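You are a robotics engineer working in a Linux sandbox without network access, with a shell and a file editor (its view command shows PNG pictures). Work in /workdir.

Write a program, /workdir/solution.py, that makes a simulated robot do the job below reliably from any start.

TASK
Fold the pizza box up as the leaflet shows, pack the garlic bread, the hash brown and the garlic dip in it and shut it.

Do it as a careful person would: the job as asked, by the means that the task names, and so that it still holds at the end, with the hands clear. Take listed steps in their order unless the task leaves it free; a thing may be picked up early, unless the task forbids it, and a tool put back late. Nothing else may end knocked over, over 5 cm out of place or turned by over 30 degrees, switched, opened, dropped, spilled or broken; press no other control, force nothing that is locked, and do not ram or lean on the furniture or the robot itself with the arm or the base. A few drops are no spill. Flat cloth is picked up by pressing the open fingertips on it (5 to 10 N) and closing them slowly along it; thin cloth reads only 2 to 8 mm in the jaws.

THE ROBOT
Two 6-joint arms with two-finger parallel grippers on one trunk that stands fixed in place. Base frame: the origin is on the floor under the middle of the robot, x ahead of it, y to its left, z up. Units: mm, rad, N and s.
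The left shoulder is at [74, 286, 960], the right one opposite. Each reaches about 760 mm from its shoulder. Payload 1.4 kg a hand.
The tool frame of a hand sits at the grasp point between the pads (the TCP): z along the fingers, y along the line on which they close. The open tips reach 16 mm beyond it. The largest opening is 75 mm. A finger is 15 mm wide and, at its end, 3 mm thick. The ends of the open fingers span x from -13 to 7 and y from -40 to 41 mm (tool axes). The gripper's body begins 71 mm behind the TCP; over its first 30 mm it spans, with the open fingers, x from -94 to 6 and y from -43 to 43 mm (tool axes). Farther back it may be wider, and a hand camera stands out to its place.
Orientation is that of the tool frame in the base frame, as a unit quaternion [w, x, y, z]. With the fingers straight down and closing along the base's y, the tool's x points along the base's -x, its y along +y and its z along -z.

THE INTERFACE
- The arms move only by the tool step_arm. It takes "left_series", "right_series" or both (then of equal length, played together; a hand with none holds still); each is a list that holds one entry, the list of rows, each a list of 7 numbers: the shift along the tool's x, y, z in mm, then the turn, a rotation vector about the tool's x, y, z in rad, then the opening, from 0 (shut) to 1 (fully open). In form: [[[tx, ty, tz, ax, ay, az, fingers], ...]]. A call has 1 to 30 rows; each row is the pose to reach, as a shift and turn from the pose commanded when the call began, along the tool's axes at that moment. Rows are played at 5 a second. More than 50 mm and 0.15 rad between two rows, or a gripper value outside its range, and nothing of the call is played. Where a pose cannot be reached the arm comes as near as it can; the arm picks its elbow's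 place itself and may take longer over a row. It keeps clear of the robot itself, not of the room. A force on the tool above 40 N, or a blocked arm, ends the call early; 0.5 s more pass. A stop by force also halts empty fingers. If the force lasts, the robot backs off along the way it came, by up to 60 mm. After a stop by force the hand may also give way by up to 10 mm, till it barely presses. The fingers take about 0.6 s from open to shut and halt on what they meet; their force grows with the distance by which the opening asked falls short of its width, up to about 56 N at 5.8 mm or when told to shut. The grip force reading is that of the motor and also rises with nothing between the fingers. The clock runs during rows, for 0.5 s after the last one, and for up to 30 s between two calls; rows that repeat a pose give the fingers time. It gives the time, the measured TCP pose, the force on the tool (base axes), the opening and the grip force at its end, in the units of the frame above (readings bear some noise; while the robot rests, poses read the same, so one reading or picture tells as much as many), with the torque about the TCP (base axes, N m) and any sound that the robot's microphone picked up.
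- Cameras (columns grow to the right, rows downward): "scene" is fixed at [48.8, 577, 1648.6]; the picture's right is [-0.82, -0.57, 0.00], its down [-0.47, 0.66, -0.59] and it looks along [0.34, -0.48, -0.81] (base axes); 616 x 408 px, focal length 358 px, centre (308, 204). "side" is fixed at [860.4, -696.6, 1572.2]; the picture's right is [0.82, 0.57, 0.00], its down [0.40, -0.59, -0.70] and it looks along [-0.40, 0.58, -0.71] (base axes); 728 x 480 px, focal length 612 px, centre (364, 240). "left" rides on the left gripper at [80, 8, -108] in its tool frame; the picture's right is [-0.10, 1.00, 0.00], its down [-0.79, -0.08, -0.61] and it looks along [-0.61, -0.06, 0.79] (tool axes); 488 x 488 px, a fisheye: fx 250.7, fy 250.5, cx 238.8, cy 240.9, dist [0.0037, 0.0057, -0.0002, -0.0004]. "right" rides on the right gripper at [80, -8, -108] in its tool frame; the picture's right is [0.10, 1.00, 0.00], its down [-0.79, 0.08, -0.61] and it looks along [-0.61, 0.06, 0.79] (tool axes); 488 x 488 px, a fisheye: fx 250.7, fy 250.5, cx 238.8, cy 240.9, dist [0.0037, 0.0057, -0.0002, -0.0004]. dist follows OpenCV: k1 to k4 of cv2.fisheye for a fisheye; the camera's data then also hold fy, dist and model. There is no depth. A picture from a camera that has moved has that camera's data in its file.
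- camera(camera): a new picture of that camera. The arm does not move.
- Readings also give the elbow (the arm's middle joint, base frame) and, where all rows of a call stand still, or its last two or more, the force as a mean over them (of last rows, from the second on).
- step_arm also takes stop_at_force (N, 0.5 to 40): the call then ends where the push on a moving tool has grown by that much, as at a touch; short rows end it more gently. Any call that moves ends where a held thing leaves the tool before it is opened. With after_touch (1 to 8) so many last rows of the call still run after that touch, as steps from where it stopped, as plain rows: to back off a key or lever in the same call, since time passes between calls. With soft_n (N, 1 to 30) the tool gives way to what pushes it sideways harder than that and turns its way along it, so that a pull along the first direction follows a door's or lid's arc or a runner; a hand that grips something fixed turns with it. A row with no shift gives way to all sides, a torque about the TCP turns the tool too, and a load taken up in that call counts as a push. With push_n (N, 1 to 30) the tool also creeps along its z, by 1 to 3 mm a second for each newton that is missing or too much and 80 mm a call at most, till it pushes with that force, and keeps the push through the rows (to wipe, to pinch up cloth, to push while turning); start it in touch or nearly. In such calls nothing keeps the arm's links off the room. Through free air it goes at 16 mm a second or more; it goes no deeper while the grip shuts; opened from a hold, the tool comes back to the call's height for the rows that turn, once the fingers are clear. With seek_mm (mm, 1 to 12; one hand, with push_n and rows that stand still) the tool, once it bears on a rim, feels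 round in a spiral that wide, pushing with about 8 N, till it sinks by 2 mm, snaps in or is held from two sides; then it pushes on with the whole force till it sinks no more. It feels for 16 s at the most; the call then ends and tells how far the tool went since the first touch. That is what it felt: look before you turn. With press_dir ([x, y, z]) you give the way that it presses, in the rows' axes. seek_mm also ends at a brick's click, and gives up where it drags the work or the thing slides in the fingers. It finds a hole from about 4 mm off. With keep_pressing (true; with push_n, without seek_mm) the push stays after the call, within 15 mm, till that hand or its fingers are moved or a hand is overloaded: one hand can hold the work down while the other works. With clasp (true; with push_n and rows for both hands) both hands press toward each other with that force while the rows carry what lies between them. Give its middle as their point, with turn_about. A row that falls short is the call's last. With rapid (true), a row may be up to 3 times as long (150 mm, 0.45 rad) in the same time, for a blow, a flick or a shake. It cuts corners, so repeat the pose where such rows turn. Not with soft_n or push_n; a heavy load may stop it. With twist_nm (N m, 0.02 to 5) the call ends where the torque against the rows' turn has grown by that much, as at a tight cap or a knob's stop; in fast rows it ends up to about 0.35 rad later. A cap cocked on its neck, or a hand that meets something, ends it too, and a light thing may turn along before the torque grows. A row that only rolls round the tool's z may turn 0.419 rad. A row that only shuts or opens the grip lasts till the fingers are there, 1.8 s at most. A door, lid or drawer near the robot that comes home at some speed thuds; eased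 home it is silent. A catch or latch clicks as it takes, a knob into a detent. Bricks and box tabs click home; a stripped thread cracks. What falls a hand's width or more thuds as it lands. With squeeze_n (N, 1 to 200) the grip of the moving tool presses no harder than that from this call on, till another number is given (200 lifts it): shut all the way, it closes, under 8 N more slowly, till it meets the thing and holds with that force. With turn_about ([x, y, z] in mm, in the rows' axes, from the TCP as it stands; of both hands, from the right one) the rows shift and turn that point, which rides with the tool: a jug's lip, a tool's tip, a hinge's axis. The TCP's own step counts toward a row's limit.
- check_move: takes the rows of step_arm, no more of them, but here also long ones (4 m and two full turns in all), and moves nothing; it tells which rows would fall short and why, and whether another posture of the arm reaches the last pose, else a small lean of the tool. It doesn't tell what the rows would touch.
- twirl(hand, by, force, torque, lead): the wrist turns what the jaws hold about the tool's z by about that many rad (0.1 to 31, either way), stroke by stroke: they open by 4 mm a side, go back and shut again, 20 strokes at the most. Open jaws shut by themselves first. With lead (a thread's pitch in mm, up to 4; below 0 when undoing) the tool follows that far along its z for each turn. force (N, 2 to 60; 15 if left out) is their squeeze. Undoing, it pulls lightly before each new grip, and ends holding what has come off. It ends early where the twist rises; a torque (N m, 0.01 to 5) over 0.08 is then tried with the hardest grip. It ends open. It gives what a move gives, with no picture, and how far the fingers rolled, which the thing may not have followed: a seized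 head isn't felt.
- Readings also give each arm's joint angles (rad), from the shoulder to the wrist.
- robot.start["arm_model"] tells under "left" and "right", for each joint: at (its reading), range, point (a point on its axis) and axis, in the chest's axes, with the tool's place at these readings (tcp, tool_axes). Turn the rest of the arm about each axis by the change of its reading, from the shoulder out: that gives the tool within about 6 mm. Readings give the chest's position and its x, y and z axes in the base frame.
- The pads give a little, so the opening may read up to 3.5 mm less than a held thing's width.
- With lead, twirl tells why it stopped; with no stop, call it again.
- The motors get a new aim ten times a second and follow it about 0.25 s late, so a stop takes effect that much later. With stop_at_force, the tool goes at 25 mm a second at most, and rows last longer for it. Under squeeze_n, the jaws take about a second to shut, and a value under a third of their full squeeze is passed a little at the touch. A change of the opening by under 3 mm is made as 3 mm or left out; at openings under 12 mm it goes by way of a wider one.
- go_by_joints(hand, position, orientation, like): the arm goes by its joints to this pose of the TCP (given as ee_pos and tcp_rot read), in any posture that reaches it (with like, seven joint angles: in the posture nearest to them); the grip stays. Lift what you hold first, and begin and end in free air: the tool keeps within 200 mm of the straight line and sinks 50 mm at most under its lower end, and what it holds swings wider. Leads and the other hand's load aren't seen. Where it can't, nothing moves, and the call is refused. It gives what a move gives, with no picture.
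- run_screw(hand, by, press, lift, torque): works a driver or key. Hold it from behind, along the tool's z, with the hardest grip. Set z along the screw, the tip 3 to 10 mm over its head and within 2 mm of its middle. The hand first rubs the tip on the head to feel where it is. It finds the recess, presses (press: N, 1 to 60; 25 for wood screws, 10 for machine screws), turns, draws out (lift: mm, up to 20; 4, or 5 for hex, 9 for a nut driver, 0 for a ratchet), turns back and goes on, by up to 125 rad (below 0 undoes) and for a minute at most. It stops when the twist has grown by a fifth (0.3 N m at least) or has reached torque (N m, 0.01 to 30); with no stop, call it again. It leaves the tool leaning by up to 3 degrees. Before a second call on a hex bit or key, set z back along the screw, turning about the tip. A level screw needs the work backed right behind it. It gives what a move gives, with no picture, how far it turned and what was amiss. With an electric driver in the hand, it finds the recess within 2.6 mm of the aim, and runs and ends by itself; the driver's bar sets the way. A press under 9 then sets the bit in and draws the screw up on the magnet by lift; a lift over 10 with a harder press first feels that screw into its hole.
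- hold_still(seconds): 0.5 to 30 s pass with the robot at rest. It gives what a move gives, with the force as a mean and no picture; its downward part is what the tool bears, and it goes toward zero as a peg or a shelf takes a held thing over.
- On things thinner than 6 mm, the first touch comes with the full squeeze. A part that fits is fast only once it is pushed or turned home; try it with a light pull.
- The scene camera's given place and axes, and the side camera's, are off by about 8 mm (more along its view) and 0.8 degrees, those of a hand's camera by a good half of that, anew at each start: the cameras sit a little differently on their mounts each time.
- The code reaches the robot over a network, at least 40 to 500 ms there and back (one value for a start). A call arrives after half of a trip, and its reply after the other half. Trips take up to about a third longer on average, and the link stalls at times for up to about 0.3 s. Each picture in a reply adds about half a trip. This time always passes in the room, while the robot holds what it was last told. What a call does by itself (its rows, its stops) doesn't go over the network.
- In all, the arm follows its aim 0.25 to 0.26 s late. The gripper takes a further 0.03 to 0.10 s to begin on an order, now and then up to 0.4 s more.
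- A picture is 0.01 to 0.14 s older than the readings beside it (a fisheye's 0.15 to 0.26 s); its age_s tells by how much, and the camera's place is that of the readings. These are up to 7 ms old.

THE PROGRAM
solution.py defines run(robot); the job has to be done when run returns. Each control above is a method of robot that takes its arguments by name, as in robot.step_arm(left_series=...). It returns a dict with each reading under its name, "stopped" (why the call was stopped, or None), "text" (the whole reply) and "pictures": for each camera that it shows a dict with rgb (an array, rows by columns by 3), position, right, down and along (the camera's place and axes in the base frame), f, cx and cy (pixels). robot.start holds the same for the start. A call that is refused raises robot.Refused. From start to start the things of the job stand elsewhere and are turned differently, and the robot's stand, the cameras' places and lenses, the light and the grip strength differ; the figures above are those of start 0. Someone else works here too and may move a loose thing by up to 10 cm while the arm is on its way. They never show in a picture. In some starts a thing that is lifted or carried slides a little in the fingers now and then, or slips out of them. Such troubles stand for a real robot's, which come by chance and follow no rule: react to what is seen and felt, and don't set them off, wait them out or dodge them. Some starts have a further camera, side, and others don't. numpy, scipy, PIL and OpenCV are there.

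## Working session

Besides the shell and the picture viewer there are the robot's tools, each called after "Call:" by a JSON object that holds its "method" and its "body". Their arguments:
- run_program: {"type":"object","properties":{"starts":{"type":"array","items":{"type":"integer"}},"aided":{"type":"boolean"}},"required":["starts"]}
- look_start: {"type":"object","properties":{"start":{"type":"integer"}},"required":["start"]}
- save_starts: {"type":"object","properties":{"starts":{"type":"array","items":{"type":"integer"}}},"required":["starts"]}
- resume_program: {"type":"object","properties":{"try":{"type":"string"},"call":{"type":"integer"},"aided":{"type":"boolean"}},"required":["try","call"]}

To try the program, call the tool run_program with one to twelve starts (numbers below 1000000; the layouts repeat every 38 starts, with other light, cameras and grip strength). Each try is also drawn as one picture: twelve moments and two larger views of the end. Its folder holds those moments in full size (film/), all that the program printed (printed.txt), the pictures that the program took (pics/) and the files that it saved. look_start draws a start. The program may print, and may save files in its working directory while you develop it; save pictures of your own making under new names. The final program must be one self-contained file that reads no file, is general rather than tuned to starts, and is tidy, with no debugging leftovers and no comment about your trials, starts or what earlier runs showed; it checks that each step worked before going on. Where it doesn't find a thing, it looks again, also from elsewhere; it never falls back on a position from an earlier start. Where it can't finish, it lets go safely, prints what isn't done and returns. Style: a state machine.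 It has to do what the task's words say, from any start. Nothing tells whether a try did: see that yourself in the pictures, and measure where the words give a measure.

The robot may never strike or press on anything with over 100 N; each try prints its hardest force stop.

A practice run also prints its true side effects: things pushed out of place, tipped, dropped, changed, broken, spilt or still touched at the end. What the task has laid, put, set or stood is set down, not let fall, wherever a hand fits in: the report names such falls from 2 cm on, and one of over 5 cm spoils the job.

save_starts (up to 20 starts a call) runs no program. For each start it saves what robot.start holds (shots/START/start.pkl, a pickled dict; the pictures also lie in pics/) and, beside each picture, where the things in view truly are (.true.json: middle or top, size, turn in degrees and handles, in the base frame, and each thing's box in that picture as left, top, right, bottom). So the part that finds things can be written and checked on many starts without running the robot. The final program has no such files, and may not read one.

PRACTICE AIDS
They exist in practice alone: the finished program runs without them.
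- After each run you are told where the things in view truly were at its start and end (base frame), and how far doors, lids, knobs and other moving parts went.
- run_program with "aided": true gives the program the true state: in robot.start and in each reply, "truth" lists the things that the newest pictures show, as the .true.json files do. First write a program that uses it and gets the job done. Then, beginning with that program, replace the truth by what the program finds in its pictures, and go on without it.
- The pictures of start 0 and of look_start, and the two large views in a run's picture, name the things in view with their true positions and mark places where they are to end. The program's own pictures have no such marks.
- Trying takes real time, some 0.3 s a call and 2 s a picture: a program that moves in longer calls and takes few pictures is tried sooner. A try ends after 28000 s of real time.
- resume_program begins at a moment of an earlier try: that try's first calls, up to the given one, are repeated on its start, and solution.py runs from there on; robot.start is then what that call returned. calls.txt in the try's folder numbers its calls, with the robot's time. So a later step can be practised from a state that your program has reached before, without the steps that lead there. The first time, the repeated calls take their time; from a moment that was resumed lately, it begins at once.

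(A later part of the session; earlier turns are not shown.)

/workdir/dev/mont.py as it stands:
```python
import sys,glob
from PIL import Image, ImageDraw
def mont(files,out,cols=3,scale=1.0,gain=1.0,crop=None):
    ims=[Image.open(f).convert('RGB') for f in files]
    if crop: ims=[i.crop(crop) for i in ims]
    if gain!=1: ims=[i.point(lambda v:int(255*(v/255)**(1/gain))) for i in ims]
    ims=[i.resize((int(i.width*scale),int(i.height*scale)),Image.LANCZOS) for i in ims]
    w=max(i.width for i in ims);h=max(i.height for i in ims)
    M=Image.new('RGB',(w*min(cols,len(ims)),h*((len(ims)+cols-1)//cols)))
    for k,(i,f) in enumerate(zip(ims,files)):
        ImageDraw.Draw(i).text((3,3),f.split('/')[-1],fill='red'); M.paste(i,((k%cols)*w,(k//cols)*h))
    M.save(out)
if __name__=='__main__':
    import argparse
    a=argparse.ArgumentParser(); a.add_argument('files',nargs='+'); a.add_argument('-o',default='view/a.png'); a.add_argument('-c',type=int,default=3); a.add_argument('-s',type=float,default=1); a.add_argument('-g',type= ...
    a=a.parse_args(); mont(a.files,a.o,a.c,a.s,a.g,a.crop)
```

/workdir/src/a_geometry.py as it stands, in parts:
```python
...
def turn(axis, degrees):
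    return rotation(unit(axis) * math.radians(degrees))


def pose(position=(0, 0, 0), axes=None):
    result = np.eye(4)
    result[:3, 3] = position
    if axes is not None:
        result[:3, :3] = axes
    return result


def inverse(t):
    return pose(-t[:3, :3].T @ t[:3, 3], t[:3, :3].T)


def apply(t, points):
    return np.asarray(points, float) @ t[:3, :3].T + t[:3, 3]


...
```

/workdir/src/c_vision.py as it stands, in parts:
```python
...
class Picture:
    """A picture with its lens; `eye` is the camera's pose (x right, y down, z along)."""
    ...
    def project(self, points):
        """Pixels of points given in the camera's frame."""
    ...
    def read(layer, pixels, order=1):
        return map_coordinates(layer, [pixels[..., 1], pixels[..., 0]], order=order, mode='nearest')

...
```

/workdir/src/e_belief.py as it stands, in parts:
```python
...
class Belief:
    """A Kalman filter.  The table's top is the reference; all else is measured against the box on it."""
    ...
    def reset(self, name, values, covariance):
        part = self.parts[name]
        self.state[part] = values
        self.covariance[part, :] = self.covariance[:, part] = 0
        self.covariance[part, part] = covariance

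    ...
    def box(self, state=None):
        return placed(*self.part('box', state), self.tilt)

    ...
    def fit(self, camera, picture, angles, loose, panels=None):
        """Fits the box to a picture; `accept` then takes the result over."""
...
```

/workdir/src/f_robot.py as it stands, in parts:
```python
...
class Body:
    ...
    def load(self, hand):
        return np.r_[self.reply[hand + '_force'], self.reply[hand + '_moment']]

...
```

Call:
{"method": "resume_program", "body": {"try": "059_start35", "call": 215, "aided": true}}

```text
start 35: the program ran to its end; ended at 603 s after 24 calls; force stops 0; side effects: none; picture: runs/060_start35/film.png
truly, at the start (base frame, mm): pizza box middle [405.0, 235.0, 741.0], turned -11.0 degrees; garlic bread middle [444.0, -226.0, 760.0], turned -170.0 degrees; pizza box inside top [406.0, 237.0, 743.0], turned -11.0 degrees; hash brown middle [444.0, -136.0, 759.0], turned -180.0 degrees; garlic dip middle [415.0, -56.0, 764.0], turned -162.0 degrees; pizza box left front ear middle [257.0, 129.0, 741.0], turned to -0.0 degrees (shut 90.0, open 0.0); pizza box front wall middle [380.0, 107.0, 741.0], turned to -0.0 degrees (shut 90.0, open 0.0); pizza box wall top middle [375.0, 80.0, 741.0], turned to 0.0 degrees (shut 90.0, open 0.0); pizza box inner wall middle [370.0, 53.0, 741.0], turned to 0.0 degrees (shut 90.0, open 0.0); pizza box left side middle [282.0, 259.0, 741.0], turned to 0.0 degrees (shut 90.0, open 0.0); pizza box right front ear middle [503.0, 81.0, 741.0], turned to -0.0 degrees (shut 90.0, open 0.0); order board middle [435.0, -142.0, 745.0], turned -174.0 degrees; pizza box right side middle [529.0, 211.0, 741.0], turned to 0.0 degrees (shut 90.0, open 0.0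); pizza box left back ear middle [307.0, 387.0, 741.0], turned to 0.0 degrees (shut 90.0, open 0.0); pizza box back wall middle [431.0, 363.0, 741.0], turned to -0.0 degrees (shut 90.0, open 0.0); pizza box right back ear middle [554.0, 339.0, 741.0], turned to 0.0 degrees (shut 90.0, open 0.0)
truly, at the end (base frame, mm): pizza box middle [361.0, 138.0, 741.0], turned -16.0 degrees; garlic bread middle [400.0, 129.0, 753.0], turned -107.0 degrees; pizza box inside top [361.0, 140.0, 743.0], turned -16.0 degrees; hash brown middle [333.0, 188.0, 752.0], turned -106.0 degrees; garlic dip middle [308.0, 111.0, 757.0], turned -26.0 degrees; pizza box wall top middle [332.0, 39.0, 790.0], turned to 88.3 degrees (shut 90.0, open 0.0); pizza box lid middle [363.0, 145.0, 786.0], turned to 94.4 degrees (shut 90.0, open 0.0); pizza box front wall middle [331.0, 36.0, 766.0], turned to 89.4 degrees (shut 90.0, open 0.0); pizza box inner wall middle [333.0, 42.0, 766.0], turned to 90.8 degrees (shut 90.0, open 0.0); pizza box lid flap middle [334.0, 47.0, 763.0], turned to 85.4 degrees (shut 90.0, open 0.0); pizza box left lid wing middle [269.0, 169.0, 767.0], turned to 91.4 degrees (shut 90.0, open 0.0); pizza box left side middle [263.0, 166.0, 766.0], turned to 89.5 degrees (shut 90.0, open 0.0); pizza box left front ear middle [262.0, 59.0, 766.0], turned to 89.6 degrees (shut 90.0, open 0.0); pizza box left back ear middle [318.0, 258.0, 766.0], turned to 89.4 degrees (shut 90.0, open 0.0); pizza box back wall middle [391.0, 242.0, 766.0], turned to 87.5 degrees (shut 90.0, open 0.0); pizza box right lid wing middle [454.0, 115.0, 767.0], turned to 92.1 degrees (shut 90.0, open 0.0)
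truly, parts that move: pizza box left front ear turns from 90 (shut) to 0 (open) degrees: -0 at the start, -0 to 89.9 on the way, 89.6 at the end; pizza box front wall turns from 90 (shut) to 0 (open) degrees: -0 at the start, -0 to 90.4 on the way, 89.4 at the end; pizza box wall top turns from 90 (shut) to 0 (open) degrees: 0 at the start, 0 to 88.3 on the way, 88.3 at the end; pizza box inner wall turns from 90 (shut) to 0 (open) degrees: 0 at the start, 0 to 91 on the way, 90.8 at the end; pizza box left side turns from 90 (shut) to 0 (open) degrees: 0 at the start, 0 to 89.8 on the way, 89.5 at the end; pizza box right front ear turns from 90 (shut) to 0 (open) degrees: -0 at the start, -0 to -0 on the way, -0 at the end; pizza box right side turns from 90 (shut) to 0 (open) degrees: 0 at the start, 0 to 89.2 on the way, 89.2 at the end; pizza box left back ear turns from 90 (shut) to 0 (open) degrees: 0 at the start, 0 to 90.3 on the way, 89.4 at the end
 hover back ear-=82 back ear+=81 back=23 lid=8 flap=78 box 361 139 -16  [ 0.2  0.  -1.7] [-0.1  0.4  0.7] [-104.1   57.8 -104.1   57.8]
 anchor back ear-=82 back ear+=81 back=23 lid=8 flap=78 box 361 139 -16  [-0.4  0.1  0. ] [-1.6 -1.4 17.8] [-102.7   54.8 -102.7   54.8]
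push 24 0 26
== ready @220 t=574
 up back ear-=89 back ear+=81 back=23 lid=21 flap=78 box 361 138 -16  [-0.2  0.1  0.3] [-0.7 -0.9 17.4] [-101.9   55.1 -101.9   55.1]
 46 back ear-=90 back ear+=81 back=23 lid=45 flap=78 box 361 138 -16  [-1.2  0.   1. ] [-0.5 -0.5 16.4] [-102.1   54.9 -102.1   54.9]
 D back ear-=90 back ear+=81 back=90 lid=70 flap=77 box 361 138 -16  [1.1 0.1 1.8] [-1.8 -0.7 17. ] [-102.1   55.  -102.1   55. ]
== D @226 t=582
 funnel back ear-=90 back ear+=81 back=90 lid=70 flap=93 box 361 138 -16  [1.1 1.  2.1] [ 0.4 -1.2 17.3] [-101.2   55.2  -94.2   57.9]
 in back ear-=90 back ear+=81 back=90 lid=81 flap=107 box 361 138 -16  [-0.4  1.1  4.8] [ 0.2 -1.3 16.4] [-101.8   54.7  -95.1   57.3]
== in @230 t=586
 away back ear-=90 back ear+=81 back=90 lid=84 flap=93 box 361 138 -16  [ 0.5 -0.2  2.7] [1.  1.2 0.4] [-169.7  122.6 -161.9  125.6]
 home back ear-=90 back ear+=81 back=88 lid=94 flap=86 box 361 138 -16  [-1.4  1.3 11.3] [0.1 0.5 0.1] [-170.2  122.3 -162.4  125.3]
== home @235 t=597
 free back ear-=89 back ear+=81 back=88 lid=94 flap=85 box 361 138 -16  [ 0.2  0.4 -1.8] [ 0.4 -0.6 -1. ] [-170.6  122.1 -162.8  125. ]
```

```bash
cd /workdir; python3 dev/mont.py $(ls runs/060*/pics/*.png | tail -8) -c 4 -s 0.9 -g 1.3
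```

```text
(no output)
```

View /workdir/view/a.png

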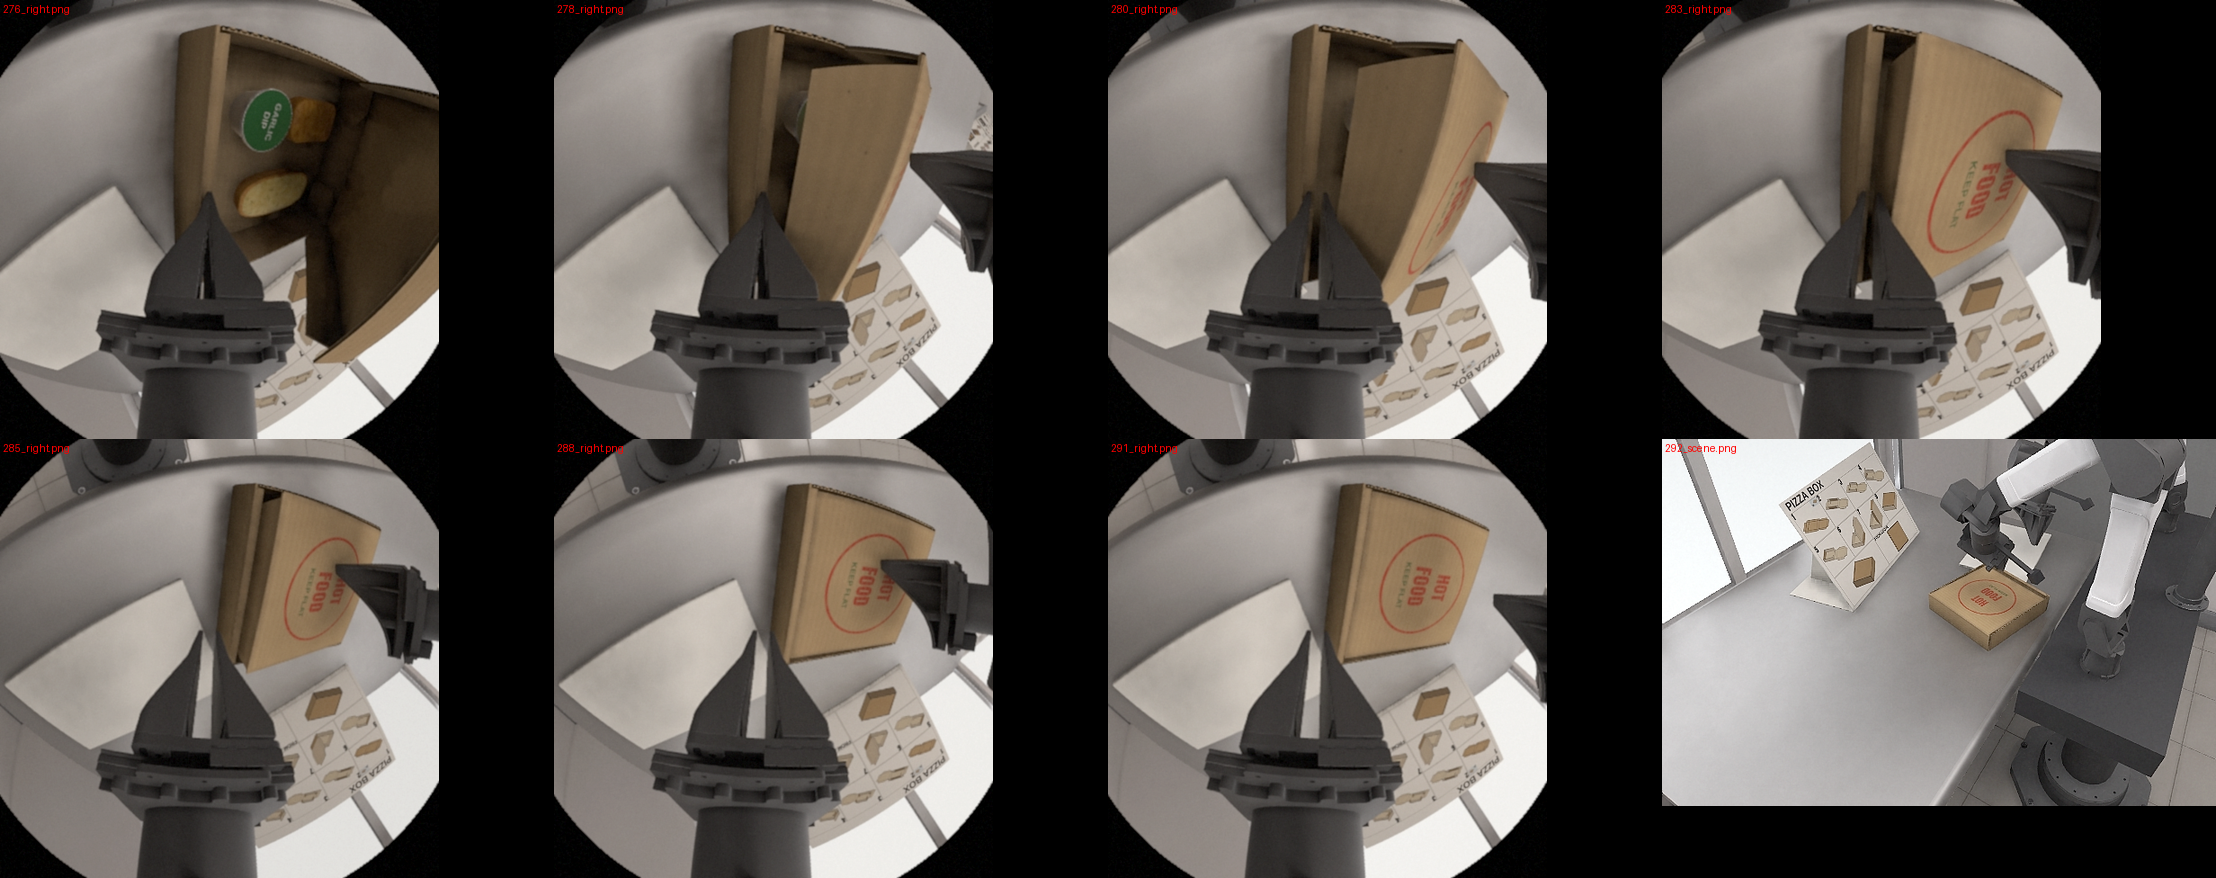

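```bash
cd /workdir && python3 dev/mont.py $(for i in $(seq 0 19); do ls shots/$i/pics/*scene.png; done) -c 5 -s 0.66 -o view/a.png; python3 dev/mont.py $(for i in $(seq 20 37); do ls shots/$i/pics/*scene.png; done) -c 5 -s 0.66 -o view/b.png; ls shots/*/pics/*side.png | wc -l; ls shots/0/pics; ls dev | tr '\n' ' '
```

```text
38
000_left.json
000_left.png
000_left.true.json
000_right.json
000_right.png
000_right.true.json
000_scene.json
000_scene.png
000_scene.true.json
000_side.json
000_side.png
000_side.true.json
armdata.pkl base.py calls.py camutil.py e1.py e10.py e11.py e12.py e13.py e14.py e15.py e16.py e17.py e18.py e19.py e2.py e20.py e21.py e22.py e23.py e24.py e25.py e26.py e27.py e28.py e29.py e3.py e30.py e31.py e32.py e33.py e34.py e35.py e36.py e4.py e5.py e6.py e7.py e8.py e9.py fake.py fake2.py fing.py fitarm.py fitarm2.py fitarm3.py fitarm4.py fric.py last layouts.pkl lib.py lidreach.py meet.py mk mont.py motor.py reach.py rig.py stiff.py survey.py survey2.py survey3.py t1.py t2.py t3.py t4.py t5.py t6.py up.py x_common.py x_new.py 
```

View /workdir/view/a.png

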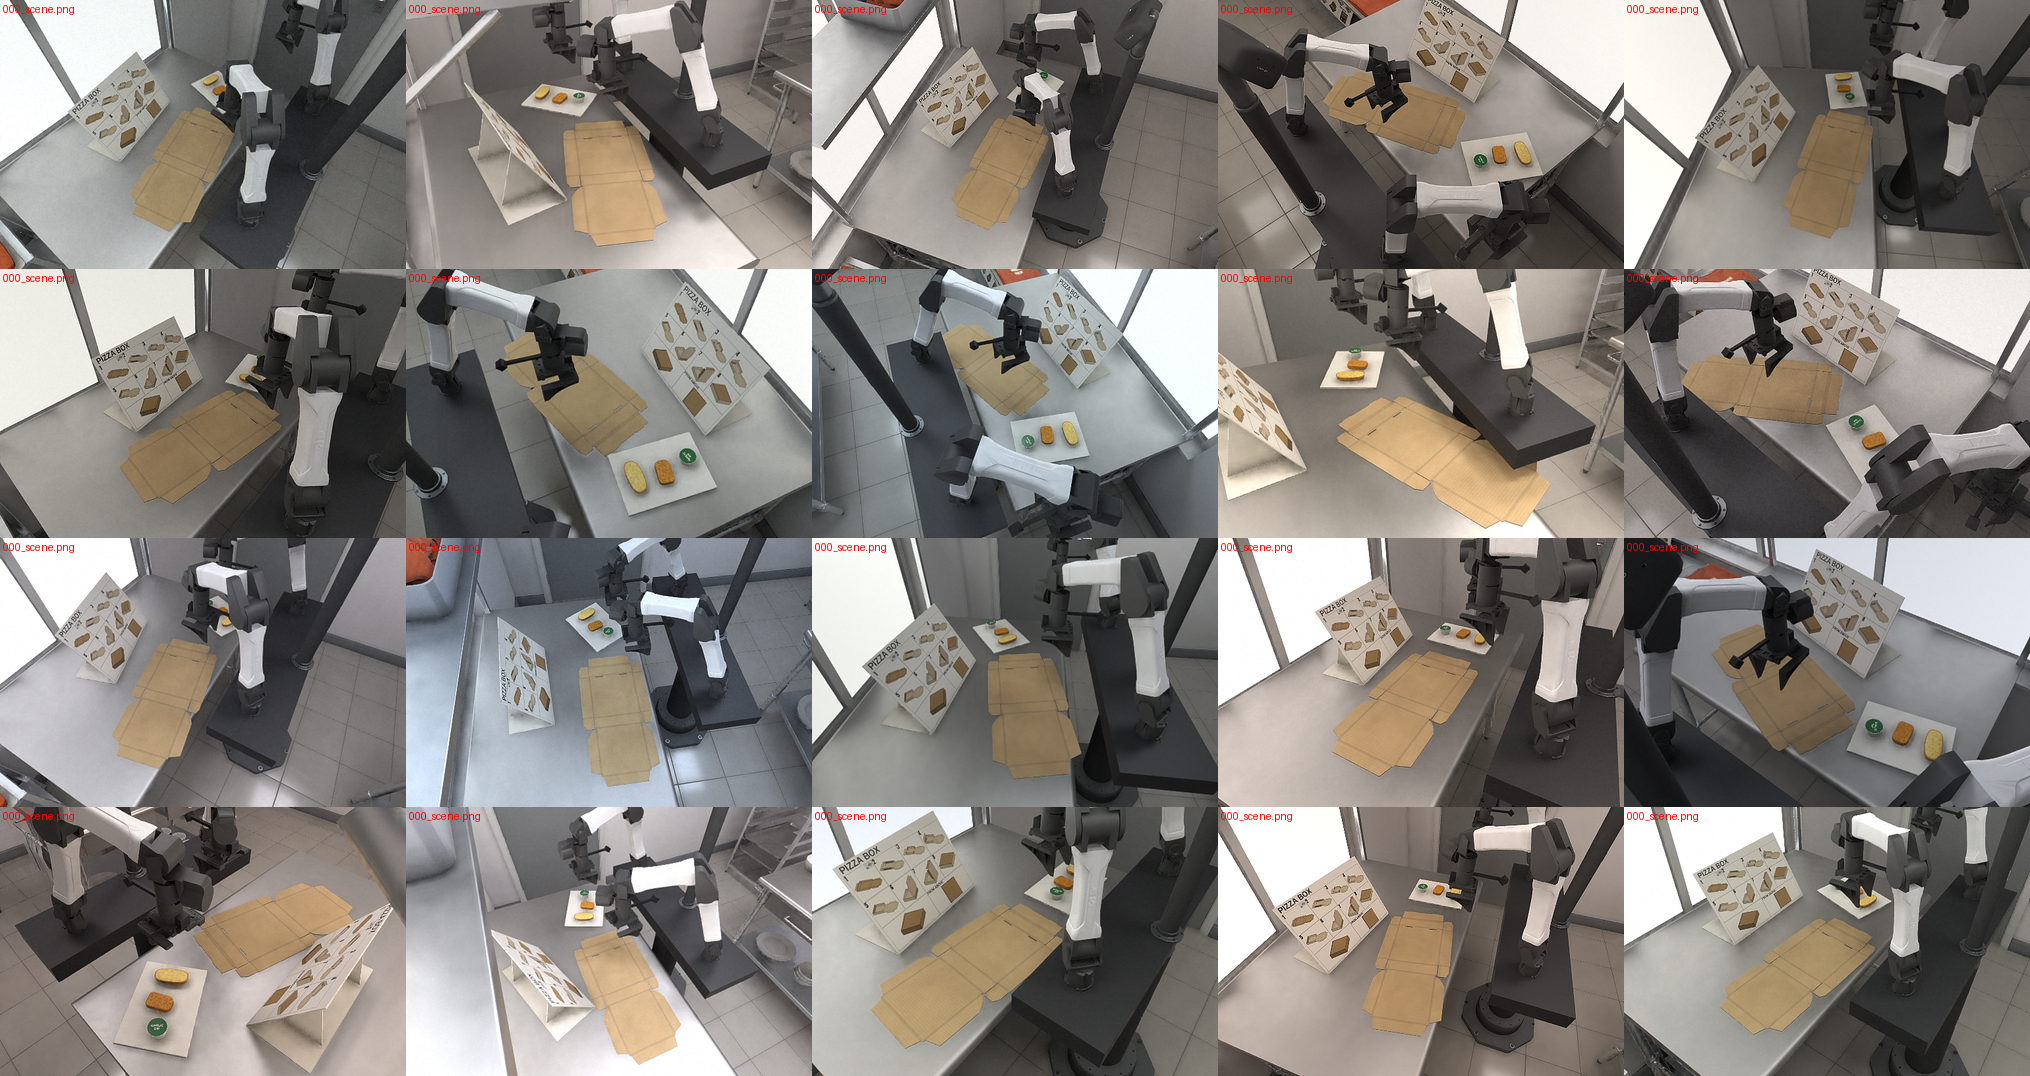

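View /workdir/view/b.png

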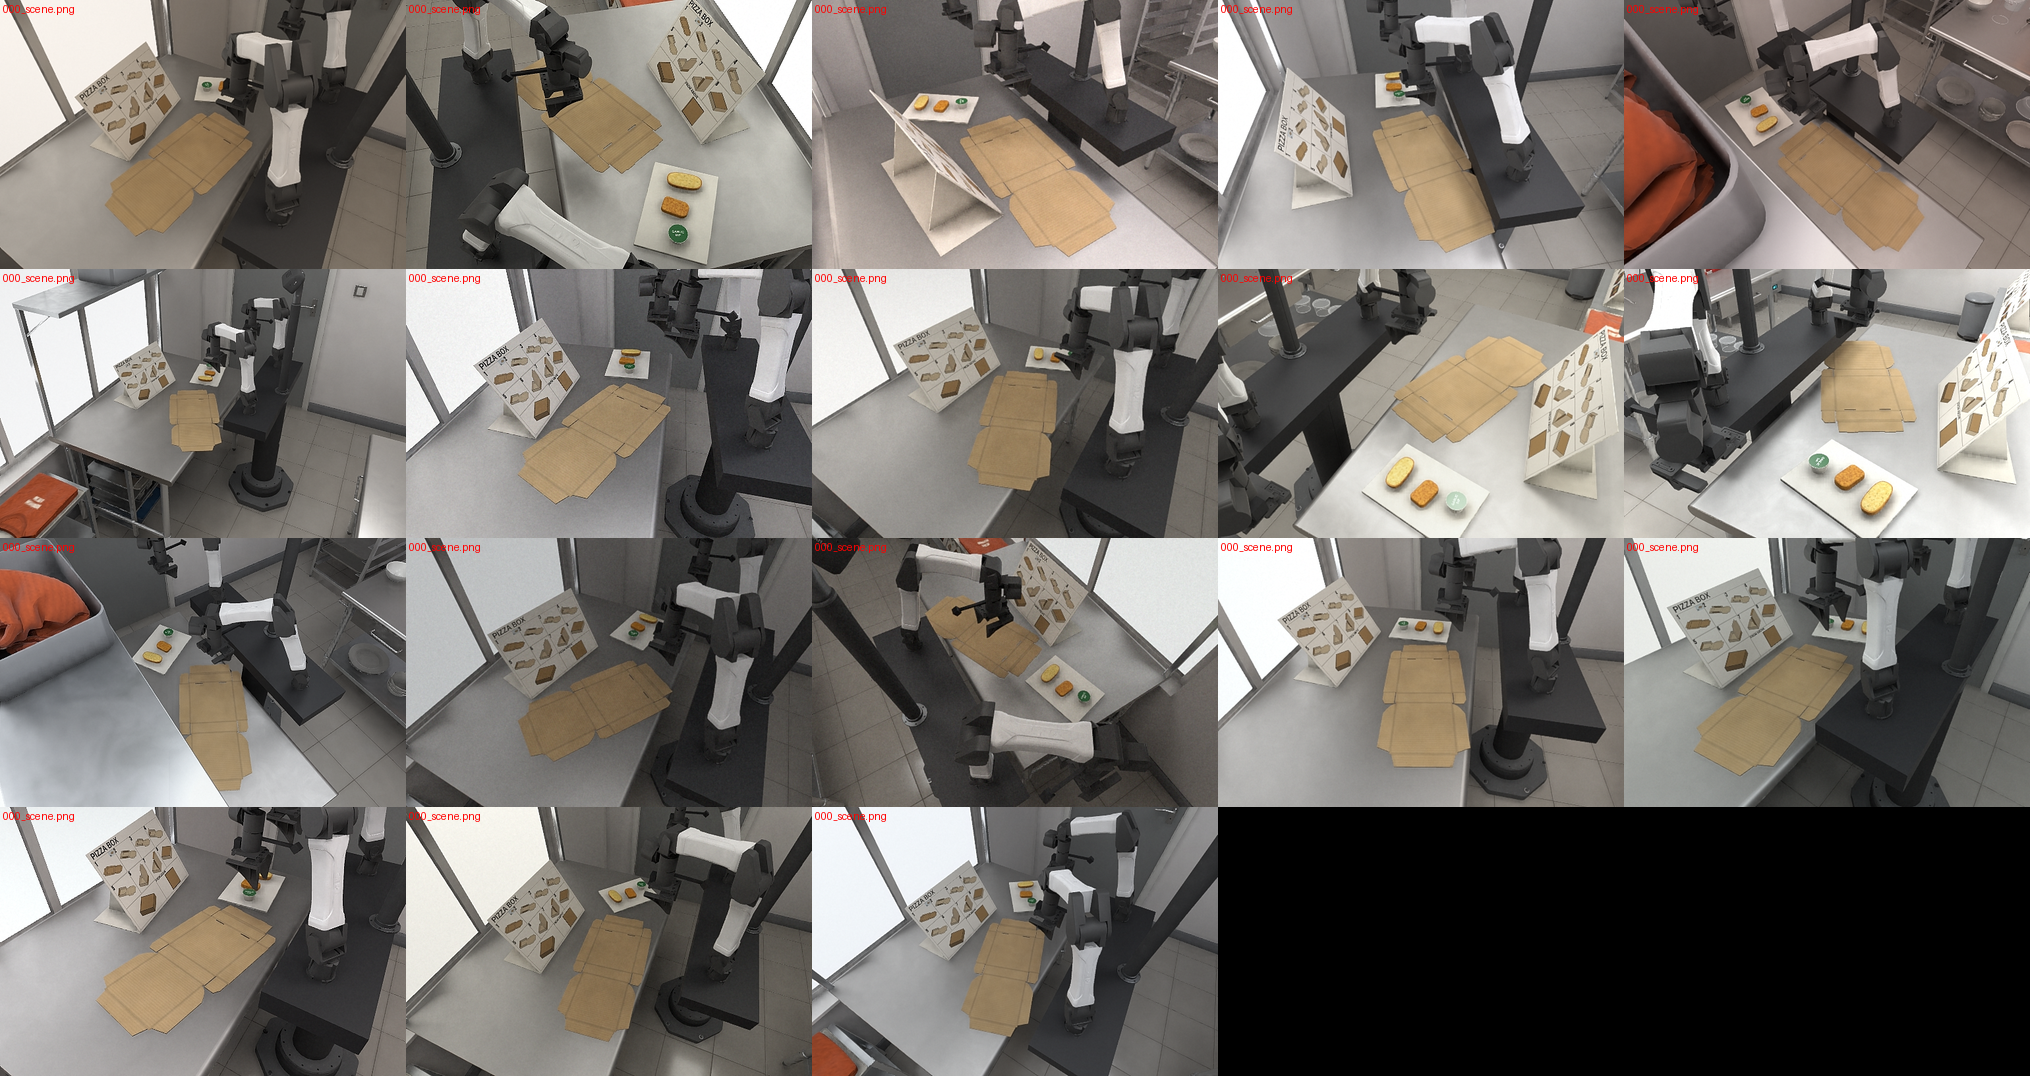

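```bash
cd /workdir && python3 dev/mont.py $(for i in 0 1 2 5 8 12 16 22 24 30; do ls shots/$i/pics/*left.png; done) -c 5 -s 0.82 -o view/a.png; python3 - <<'P'
import pickle,numpy as np
np.set_printoptions(suppress=True,precision=0,linewidth=200)
L=pickle.load(open('/workdir/dev/layouts.pkl','rb')); print(type(L), L[0] if not isinstance(L,dict) else list(L.items())[0])
for i in range(0,38,4):
    s=pickle.load(open(f'/workdir/shots/{i}/start.pkl','rb')); print(i,s['left_ee_pos'],s['right_ee_pos'],s['chest position'],np.round(s['left_tcp_rot'],2).tolist())
P
```

```text
<class 'dict'> (0, {'pizza box': {'name': 'pizza box', 'centre': [433.0, 95.0, 741.0], 'size': [203.0, 213.0, 3.0], 'yaw': 11.0, 'tilt': 0, 'foot_top_z': [740.0, 743.0], 'box': [207, 156, 357, 285]}, 'garlic bread': {'name': 'garlic bread', 'centre': [609.0, -292.0, 760.0], 'size': [104.0, 49.0, 21.0], 'yaw': -103.0, 'tilt': 0, 'foot_top_z': [750.0, 771.0], 'box': [96, 299, 109, 313]}, 'pizza box inside': {'name': 'pizza box inside', 'top': [432.0, 97.0, 743.0], 'size': [176.0, 176.0], 'yaw': 11.0}, 'hash brown': {'name': 'hash brown', 'centre': [526.0, -255.0, 759.0], 'size': [76.0, 48.0, 18.0], 'yaw': -113.0, 'tilt': 0, 'foot_top_z': [750.0, 768.0], 'box': [97, 273, 127, 295]}, 'garlic dip': {'name': 'garlic dip', 'centre': [441.0, -250.0, 764.0], 'size': [53.0, 53.0, 28.0], 'yaw': -95.0, 'tilt': 0, 'foot_top_z': [750.0, 778.0], 'box': [82, 244, 111, 274]}, 'pizza box left side': {'name': 'pizza box left side', 'centre': [309.0, 70.0, 741.0], 'moves': 'turns', 'axis': [-0.2, 0.98, 0.0], 'pivot': [333.0, 75.0, 741.0], 'now': 0.0, 'shut_open': [90.0, 0.0], 'box': [195, 123, 356, 198]}, 'pizza box left front ear': {'name': 'pizza box left front ear', 'centre': [336.0, -59.0, 741.0], 'handles': [[350.0, -80.0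, 741.0]], 'moves': 'turns', 'axis': [-0.98, -0.2, 0.0], 'pivot': [329.0, -31.0, 741.0], 'now': -0.0, 'shut_open': [90.0, 0.0], 'box': [161, 166, 209, 205]}, 'pizza box left back ear': {'name': 'pizza box left back ear', 'centre': [284.0, 198.0, 741.0], 'handles': [[289.0, 220.0, 741.0]], 'moves': 'turns', 'axis': [0.98, 0.2, 0.0], 'pivot': [288.0, 172.0, 741.0], 'now': 0.0, 'shut_open': [90.0, 0.0], 'box': [348, 122, 391, 165]}, 'pizza box front wall': {'name': 'pizza box front wall', 'centre': [458.0, -33.0, 741.0], 'moves': 'turns', 'axis': [-0.98, -0.2, 0.0], 'pivot': [454.0, -9.0, 741.0], 'now': -0.0, 'shut_open': [90.0, 0.0], 'box': [176, 195, 246, 291]}, 'pizza box wall top': {'name': 'pizza box wall top', 'centre': [464.0, -60.0, 741.0], 'moves': 'turns', 'axis': [-0.98, -0.2, 0.0], 'pivot': [463.0, -56.0, 741.0], 'now': 0.0, 'shut_open': [90.0, 0.0], 'box': [174, 205, 221, 289]}, 'pizza box back wall': {'name': 'pizza box back wall', 'centre': [407.0, 223.0, 741.0], 'moves': 'turns', 'axis': [0.98, 0.2, 0.0], 'pivot': [411.0, 200.0, 741.0], 'now': -0.0, 'shut_open': [90.0, 0.0], 'box': [352, 151, 390, 260]}, 'pizza box inner wall': {'name': 'pizza box inner wall', 'centre': [469.0, -86.0, 741.0], 'handles': [[472.0, -101.0, 741.0]], 'moves': 'turns', 'axis': [-0.98, -0.2, 0.0], 'pivot': [464.0, -63.0, 741.0], 'now': 0.0, 'shut_open': [90.0, 0.0], 'box': [149, 206, 218, 293]}, 'pizza box left lid wing': {'name': 'pizza box left lid wing', 'centre': [268.0, 327.0, 741.0], 'handles': [[253.0, 335.0, 741.0]], 'moves': 'turns', 'axis': [-0.2, 0.98, 0.0], 'pivot': [287.0, 327.0, 741.0], 'now': 0.0, 'shut_open': [90.0, 0.0], 'box': [377, 91, 487, 178]}, 'pizza box right side': {'name': 'pizza box right side', 'centre': [556.0, 120.0, 741.0], 'moves': 'turns', 'axis': [0.2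, -0.98, 0.0], 'pivot': [532.0, 115.0, 741.0], 'now': 0.0, 'shut_open': [90.0, 0.0], 'box': [248, 272, 322, 300]}, 'pizza box right front ear': {'name': 'pizza box right front ear', 'centre': [582.0, -10.0, 741.0], 'handles': [[582.0, -33.0, 741.0]], 'moves': 'turns', 'axis': [-0.98, -0.2, 0.0], 'pivot': [577.0, 19.0, 741.0], 'now': 0.0, 'shut_open': [90.0, 0.0], 'box': [220, 287, 254, 303]}, 'pizza box lid': {'name': 'pizza box lid', 'centre': [382.0, 347.0, 741.0], 'moves': 'turns', 'axis': [0.98, 0.2, 0.0], 'pivot': [402.0, 247.0, 741.0], 'now': 0.0, 'shut_open': [90.0, 0.0], 'box': [369, 114, 492, 256]}})
0 [269.4, 44.9, 953.0] [284.6, -568.7, 952.5] [0.2, -0.1, 959.9] [0.0, 0.0, 1.0, 0.0]
4 [271.8, 31.8, 952.7] [266.9, -289.8, 1020.6] [0.1, -0.1, 960.0] [0.0, 0.0, 1.0, 0.0]
8 [270.7, 35.5, 952.7] [326.7, -282.1, 952.8] [0.1, -0.1, 960.1] [0.0, 0.0, 1.0, 0.0]
12 [272.7, 27.9, 952.8] [240.4, -600.3, 953.1] [0.1, -0.0, 960.0] [0.0, 0.0, 1.0, -0.0]
16 [319.8, 95.2, 953.0] [350.9, -266.7, 952.5] [0.0, -0.0, 960.0] [0.0, 0.0, 1.0, -0.0]
20 [268.7, 53.8, 952.7] [290.3, -563.3, 954.4] [-0.2, 0.1, 959.9] [0.0, 0.0, 1.0, -0.0]
24 [310.2, 122.8, 997.3] [267.5, -449.9, 996.8] [0.0, -0.1, 959.9] [0.0, 0.0, 1.0, -0.0]
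28 [314.7, 109.3, 986.6] [322.2, -529.3, 952.2] [-0.0, -0.1, 960.0] [-0.0, 0.0, 1.0, 0.0]
32 [308.4, 127.6, 986.7] [261.1, -458.6, 1011.1] [0.0, -0.2, 959.8] [0.0, 0.0, 1.0, -0.0]
36 [285.6, 174.1, 1013.2] [348.4, -498.4, 951.8] [0.1, 0.0, 959.9] [0.0, 0.0, 1.0, 0.0]
```

View /workdir/view/a.png

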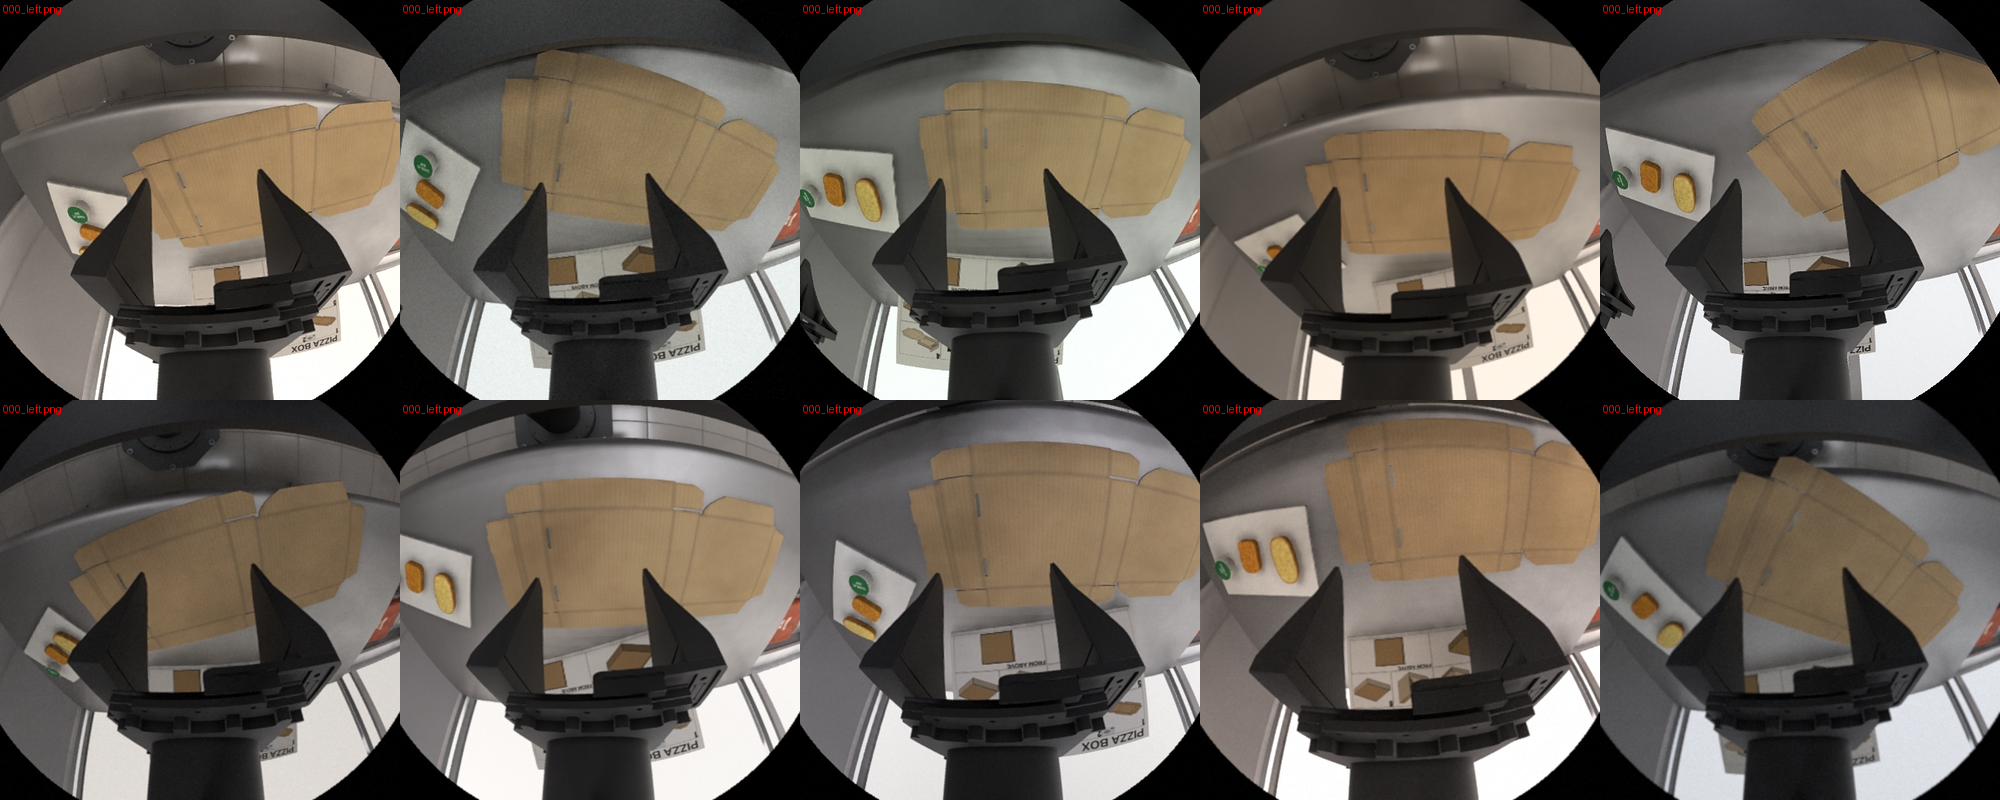

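```bash
cd /workdir && python3 - <<'P'
import cv2,numpy as np
A=[]
for i,(x,y) in ((17,(20,20)),(21,(350,0)),(6,(340,0))):
    I=cv2.imread(f'shots/{i}/pics/000_scene.png'); I=I[y:y+270,x:x+265]; I=cv2.resize(I,None,fx=2.5,fy=2.5,interpolation=cv2.INTER_CUBIC); A.append(I[:675,:660])
cv2.imwrite('view/a.png',np.hstack(A))
P
```

```text
(no output)
```

View /workdir/view/a.png

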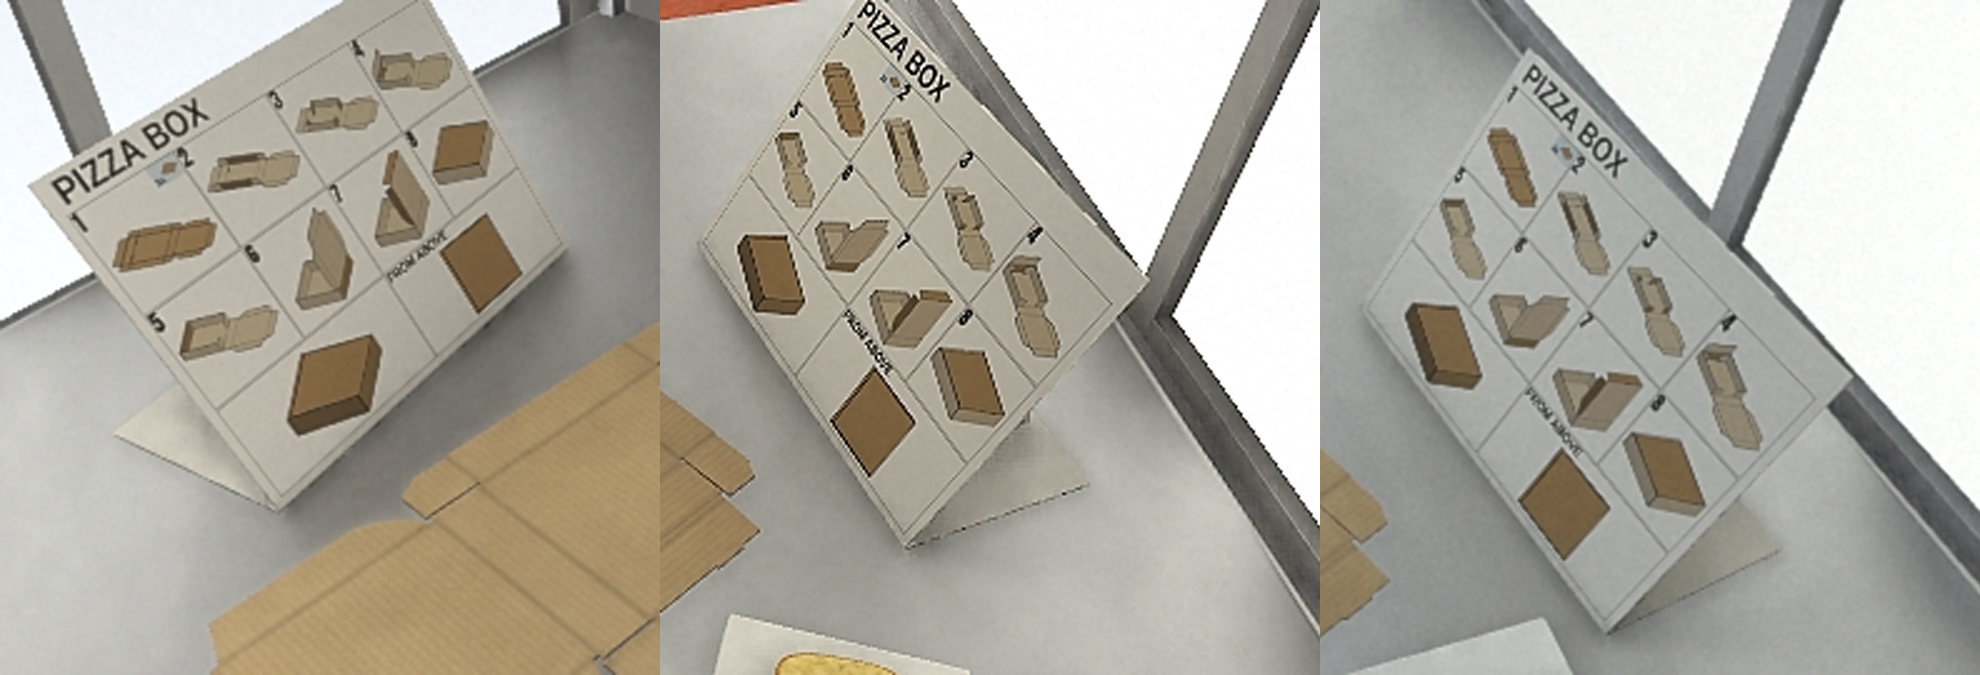

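```bash
cd /workdir && cat > dev/leaf.py <<'P'
exec(open('/workdir/dev/lib.py').read())
L=pickle.load(open('dev/layouts.pkl','rb'))
def fixed_eye(i,cam):
    s=pickle.load(open(f'shots/{i}/start.pkl','rb')); p=Picture(s['pictures'][cam]); t=L[i]['pizza box']
    bel=Belief(None); bel.reset('box',[*t['centre'][:2],t['yaw']],np.diag([.1,.1,.1])); F=bel.fit(cam,p,None,{}); return p,bel.box()@F.eye,F
if __name__=='__main__':
  out=[]
  for i,off,px in ((6,(340,0),[(208,48),(532,378),(287,630),(43,308)]),(17,(20,20),[(28,187),(428,-8),(570,247),(278,510)])):
    p,eye,F=fixed_eye(i,'scene'); px=(np.array(px)+.5)/2.5-.5+off
    def frame(x): return pose([x[0],x[1],740],turn(Z,x[2])@turn(Y,x[3]))
    def res(x): W,H=x[4:]; return (p.project(apply(inverse(eye)@frame(x),[[0,W/2,H],[0,-W/2,H],[0,-W/2,0],[0,W/2,0]]))-px).ravel()
    r=least_squares(res,[650,200,0,27,420,297]); print(i,F.share,r.x,r.fun)
    a,h=np.meshgrid(np.arange(220,-220,-1.),np.arange(340,0,-1.)); q=p.project(apply(inverse(eye)@frame(r.x),np.stack([0*a,a,h],-1))).astype(np.float32)
    out.append(cv2.remap(p.rgb[...,::-1].copy(),q[...,0],q[...,1],cv2.INTER_CUBIC).clip(0,255).astype(np.uint8)); w=p.read(p.warmth,q); m=cv2.morphologyEx((w>np.median(w)+.08).astype(np.uint8),cv2.MORPH_CLOSE,np.ones((7,7)))
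    n,_,st,c=cv2.connectedComponentsWithStats(m); print([(round(220-c[k,0]),round(340-c[k,1]),int(st[k,2]),int(st[k,3])) for k in range(1,n) if st[k,4]>300])
  cv2.imwrite('view/a.png',np.hstack(out))
P
python3 dev/leaf.py
```

```text
6 0.6018099547511312 [751.5  86.    3.5  29.  422.9 300.8] [ 0.3  0.3 -0.4 -0.5  0.4  0.7 -0.3 -0.4]
[(-151, 220, 81, 43), (51, 225, 74, 35), (-54, 225, 75, 35), (154, 216, 85, 40), (-59, 134, 66, 71), (45, 129, 63, 66), (-154, 139, 86, 53), (157, 134, 80, 41), (104, 46, 113, 72), (-100, 42, 73, 69)]
17 0.7058823529411765 [615.4 260.    5.8  32.5 415.6 290.9] [ 2.6  2.8 -3.  -3.9  3.1  2.4 -2.8 -1.6]
[(-147, 229, 77, 42), (-54, 230, 73, 35), (46, 226, 74, 36), (148, 215, 86, 39), (-59, 139, 65, 71), (-150, 147, 82, 53), (40, 131, 64, 67), (149, 132, 83, 43), (-100, 52, 69, 70), (97, 47, 111, 72)]
```

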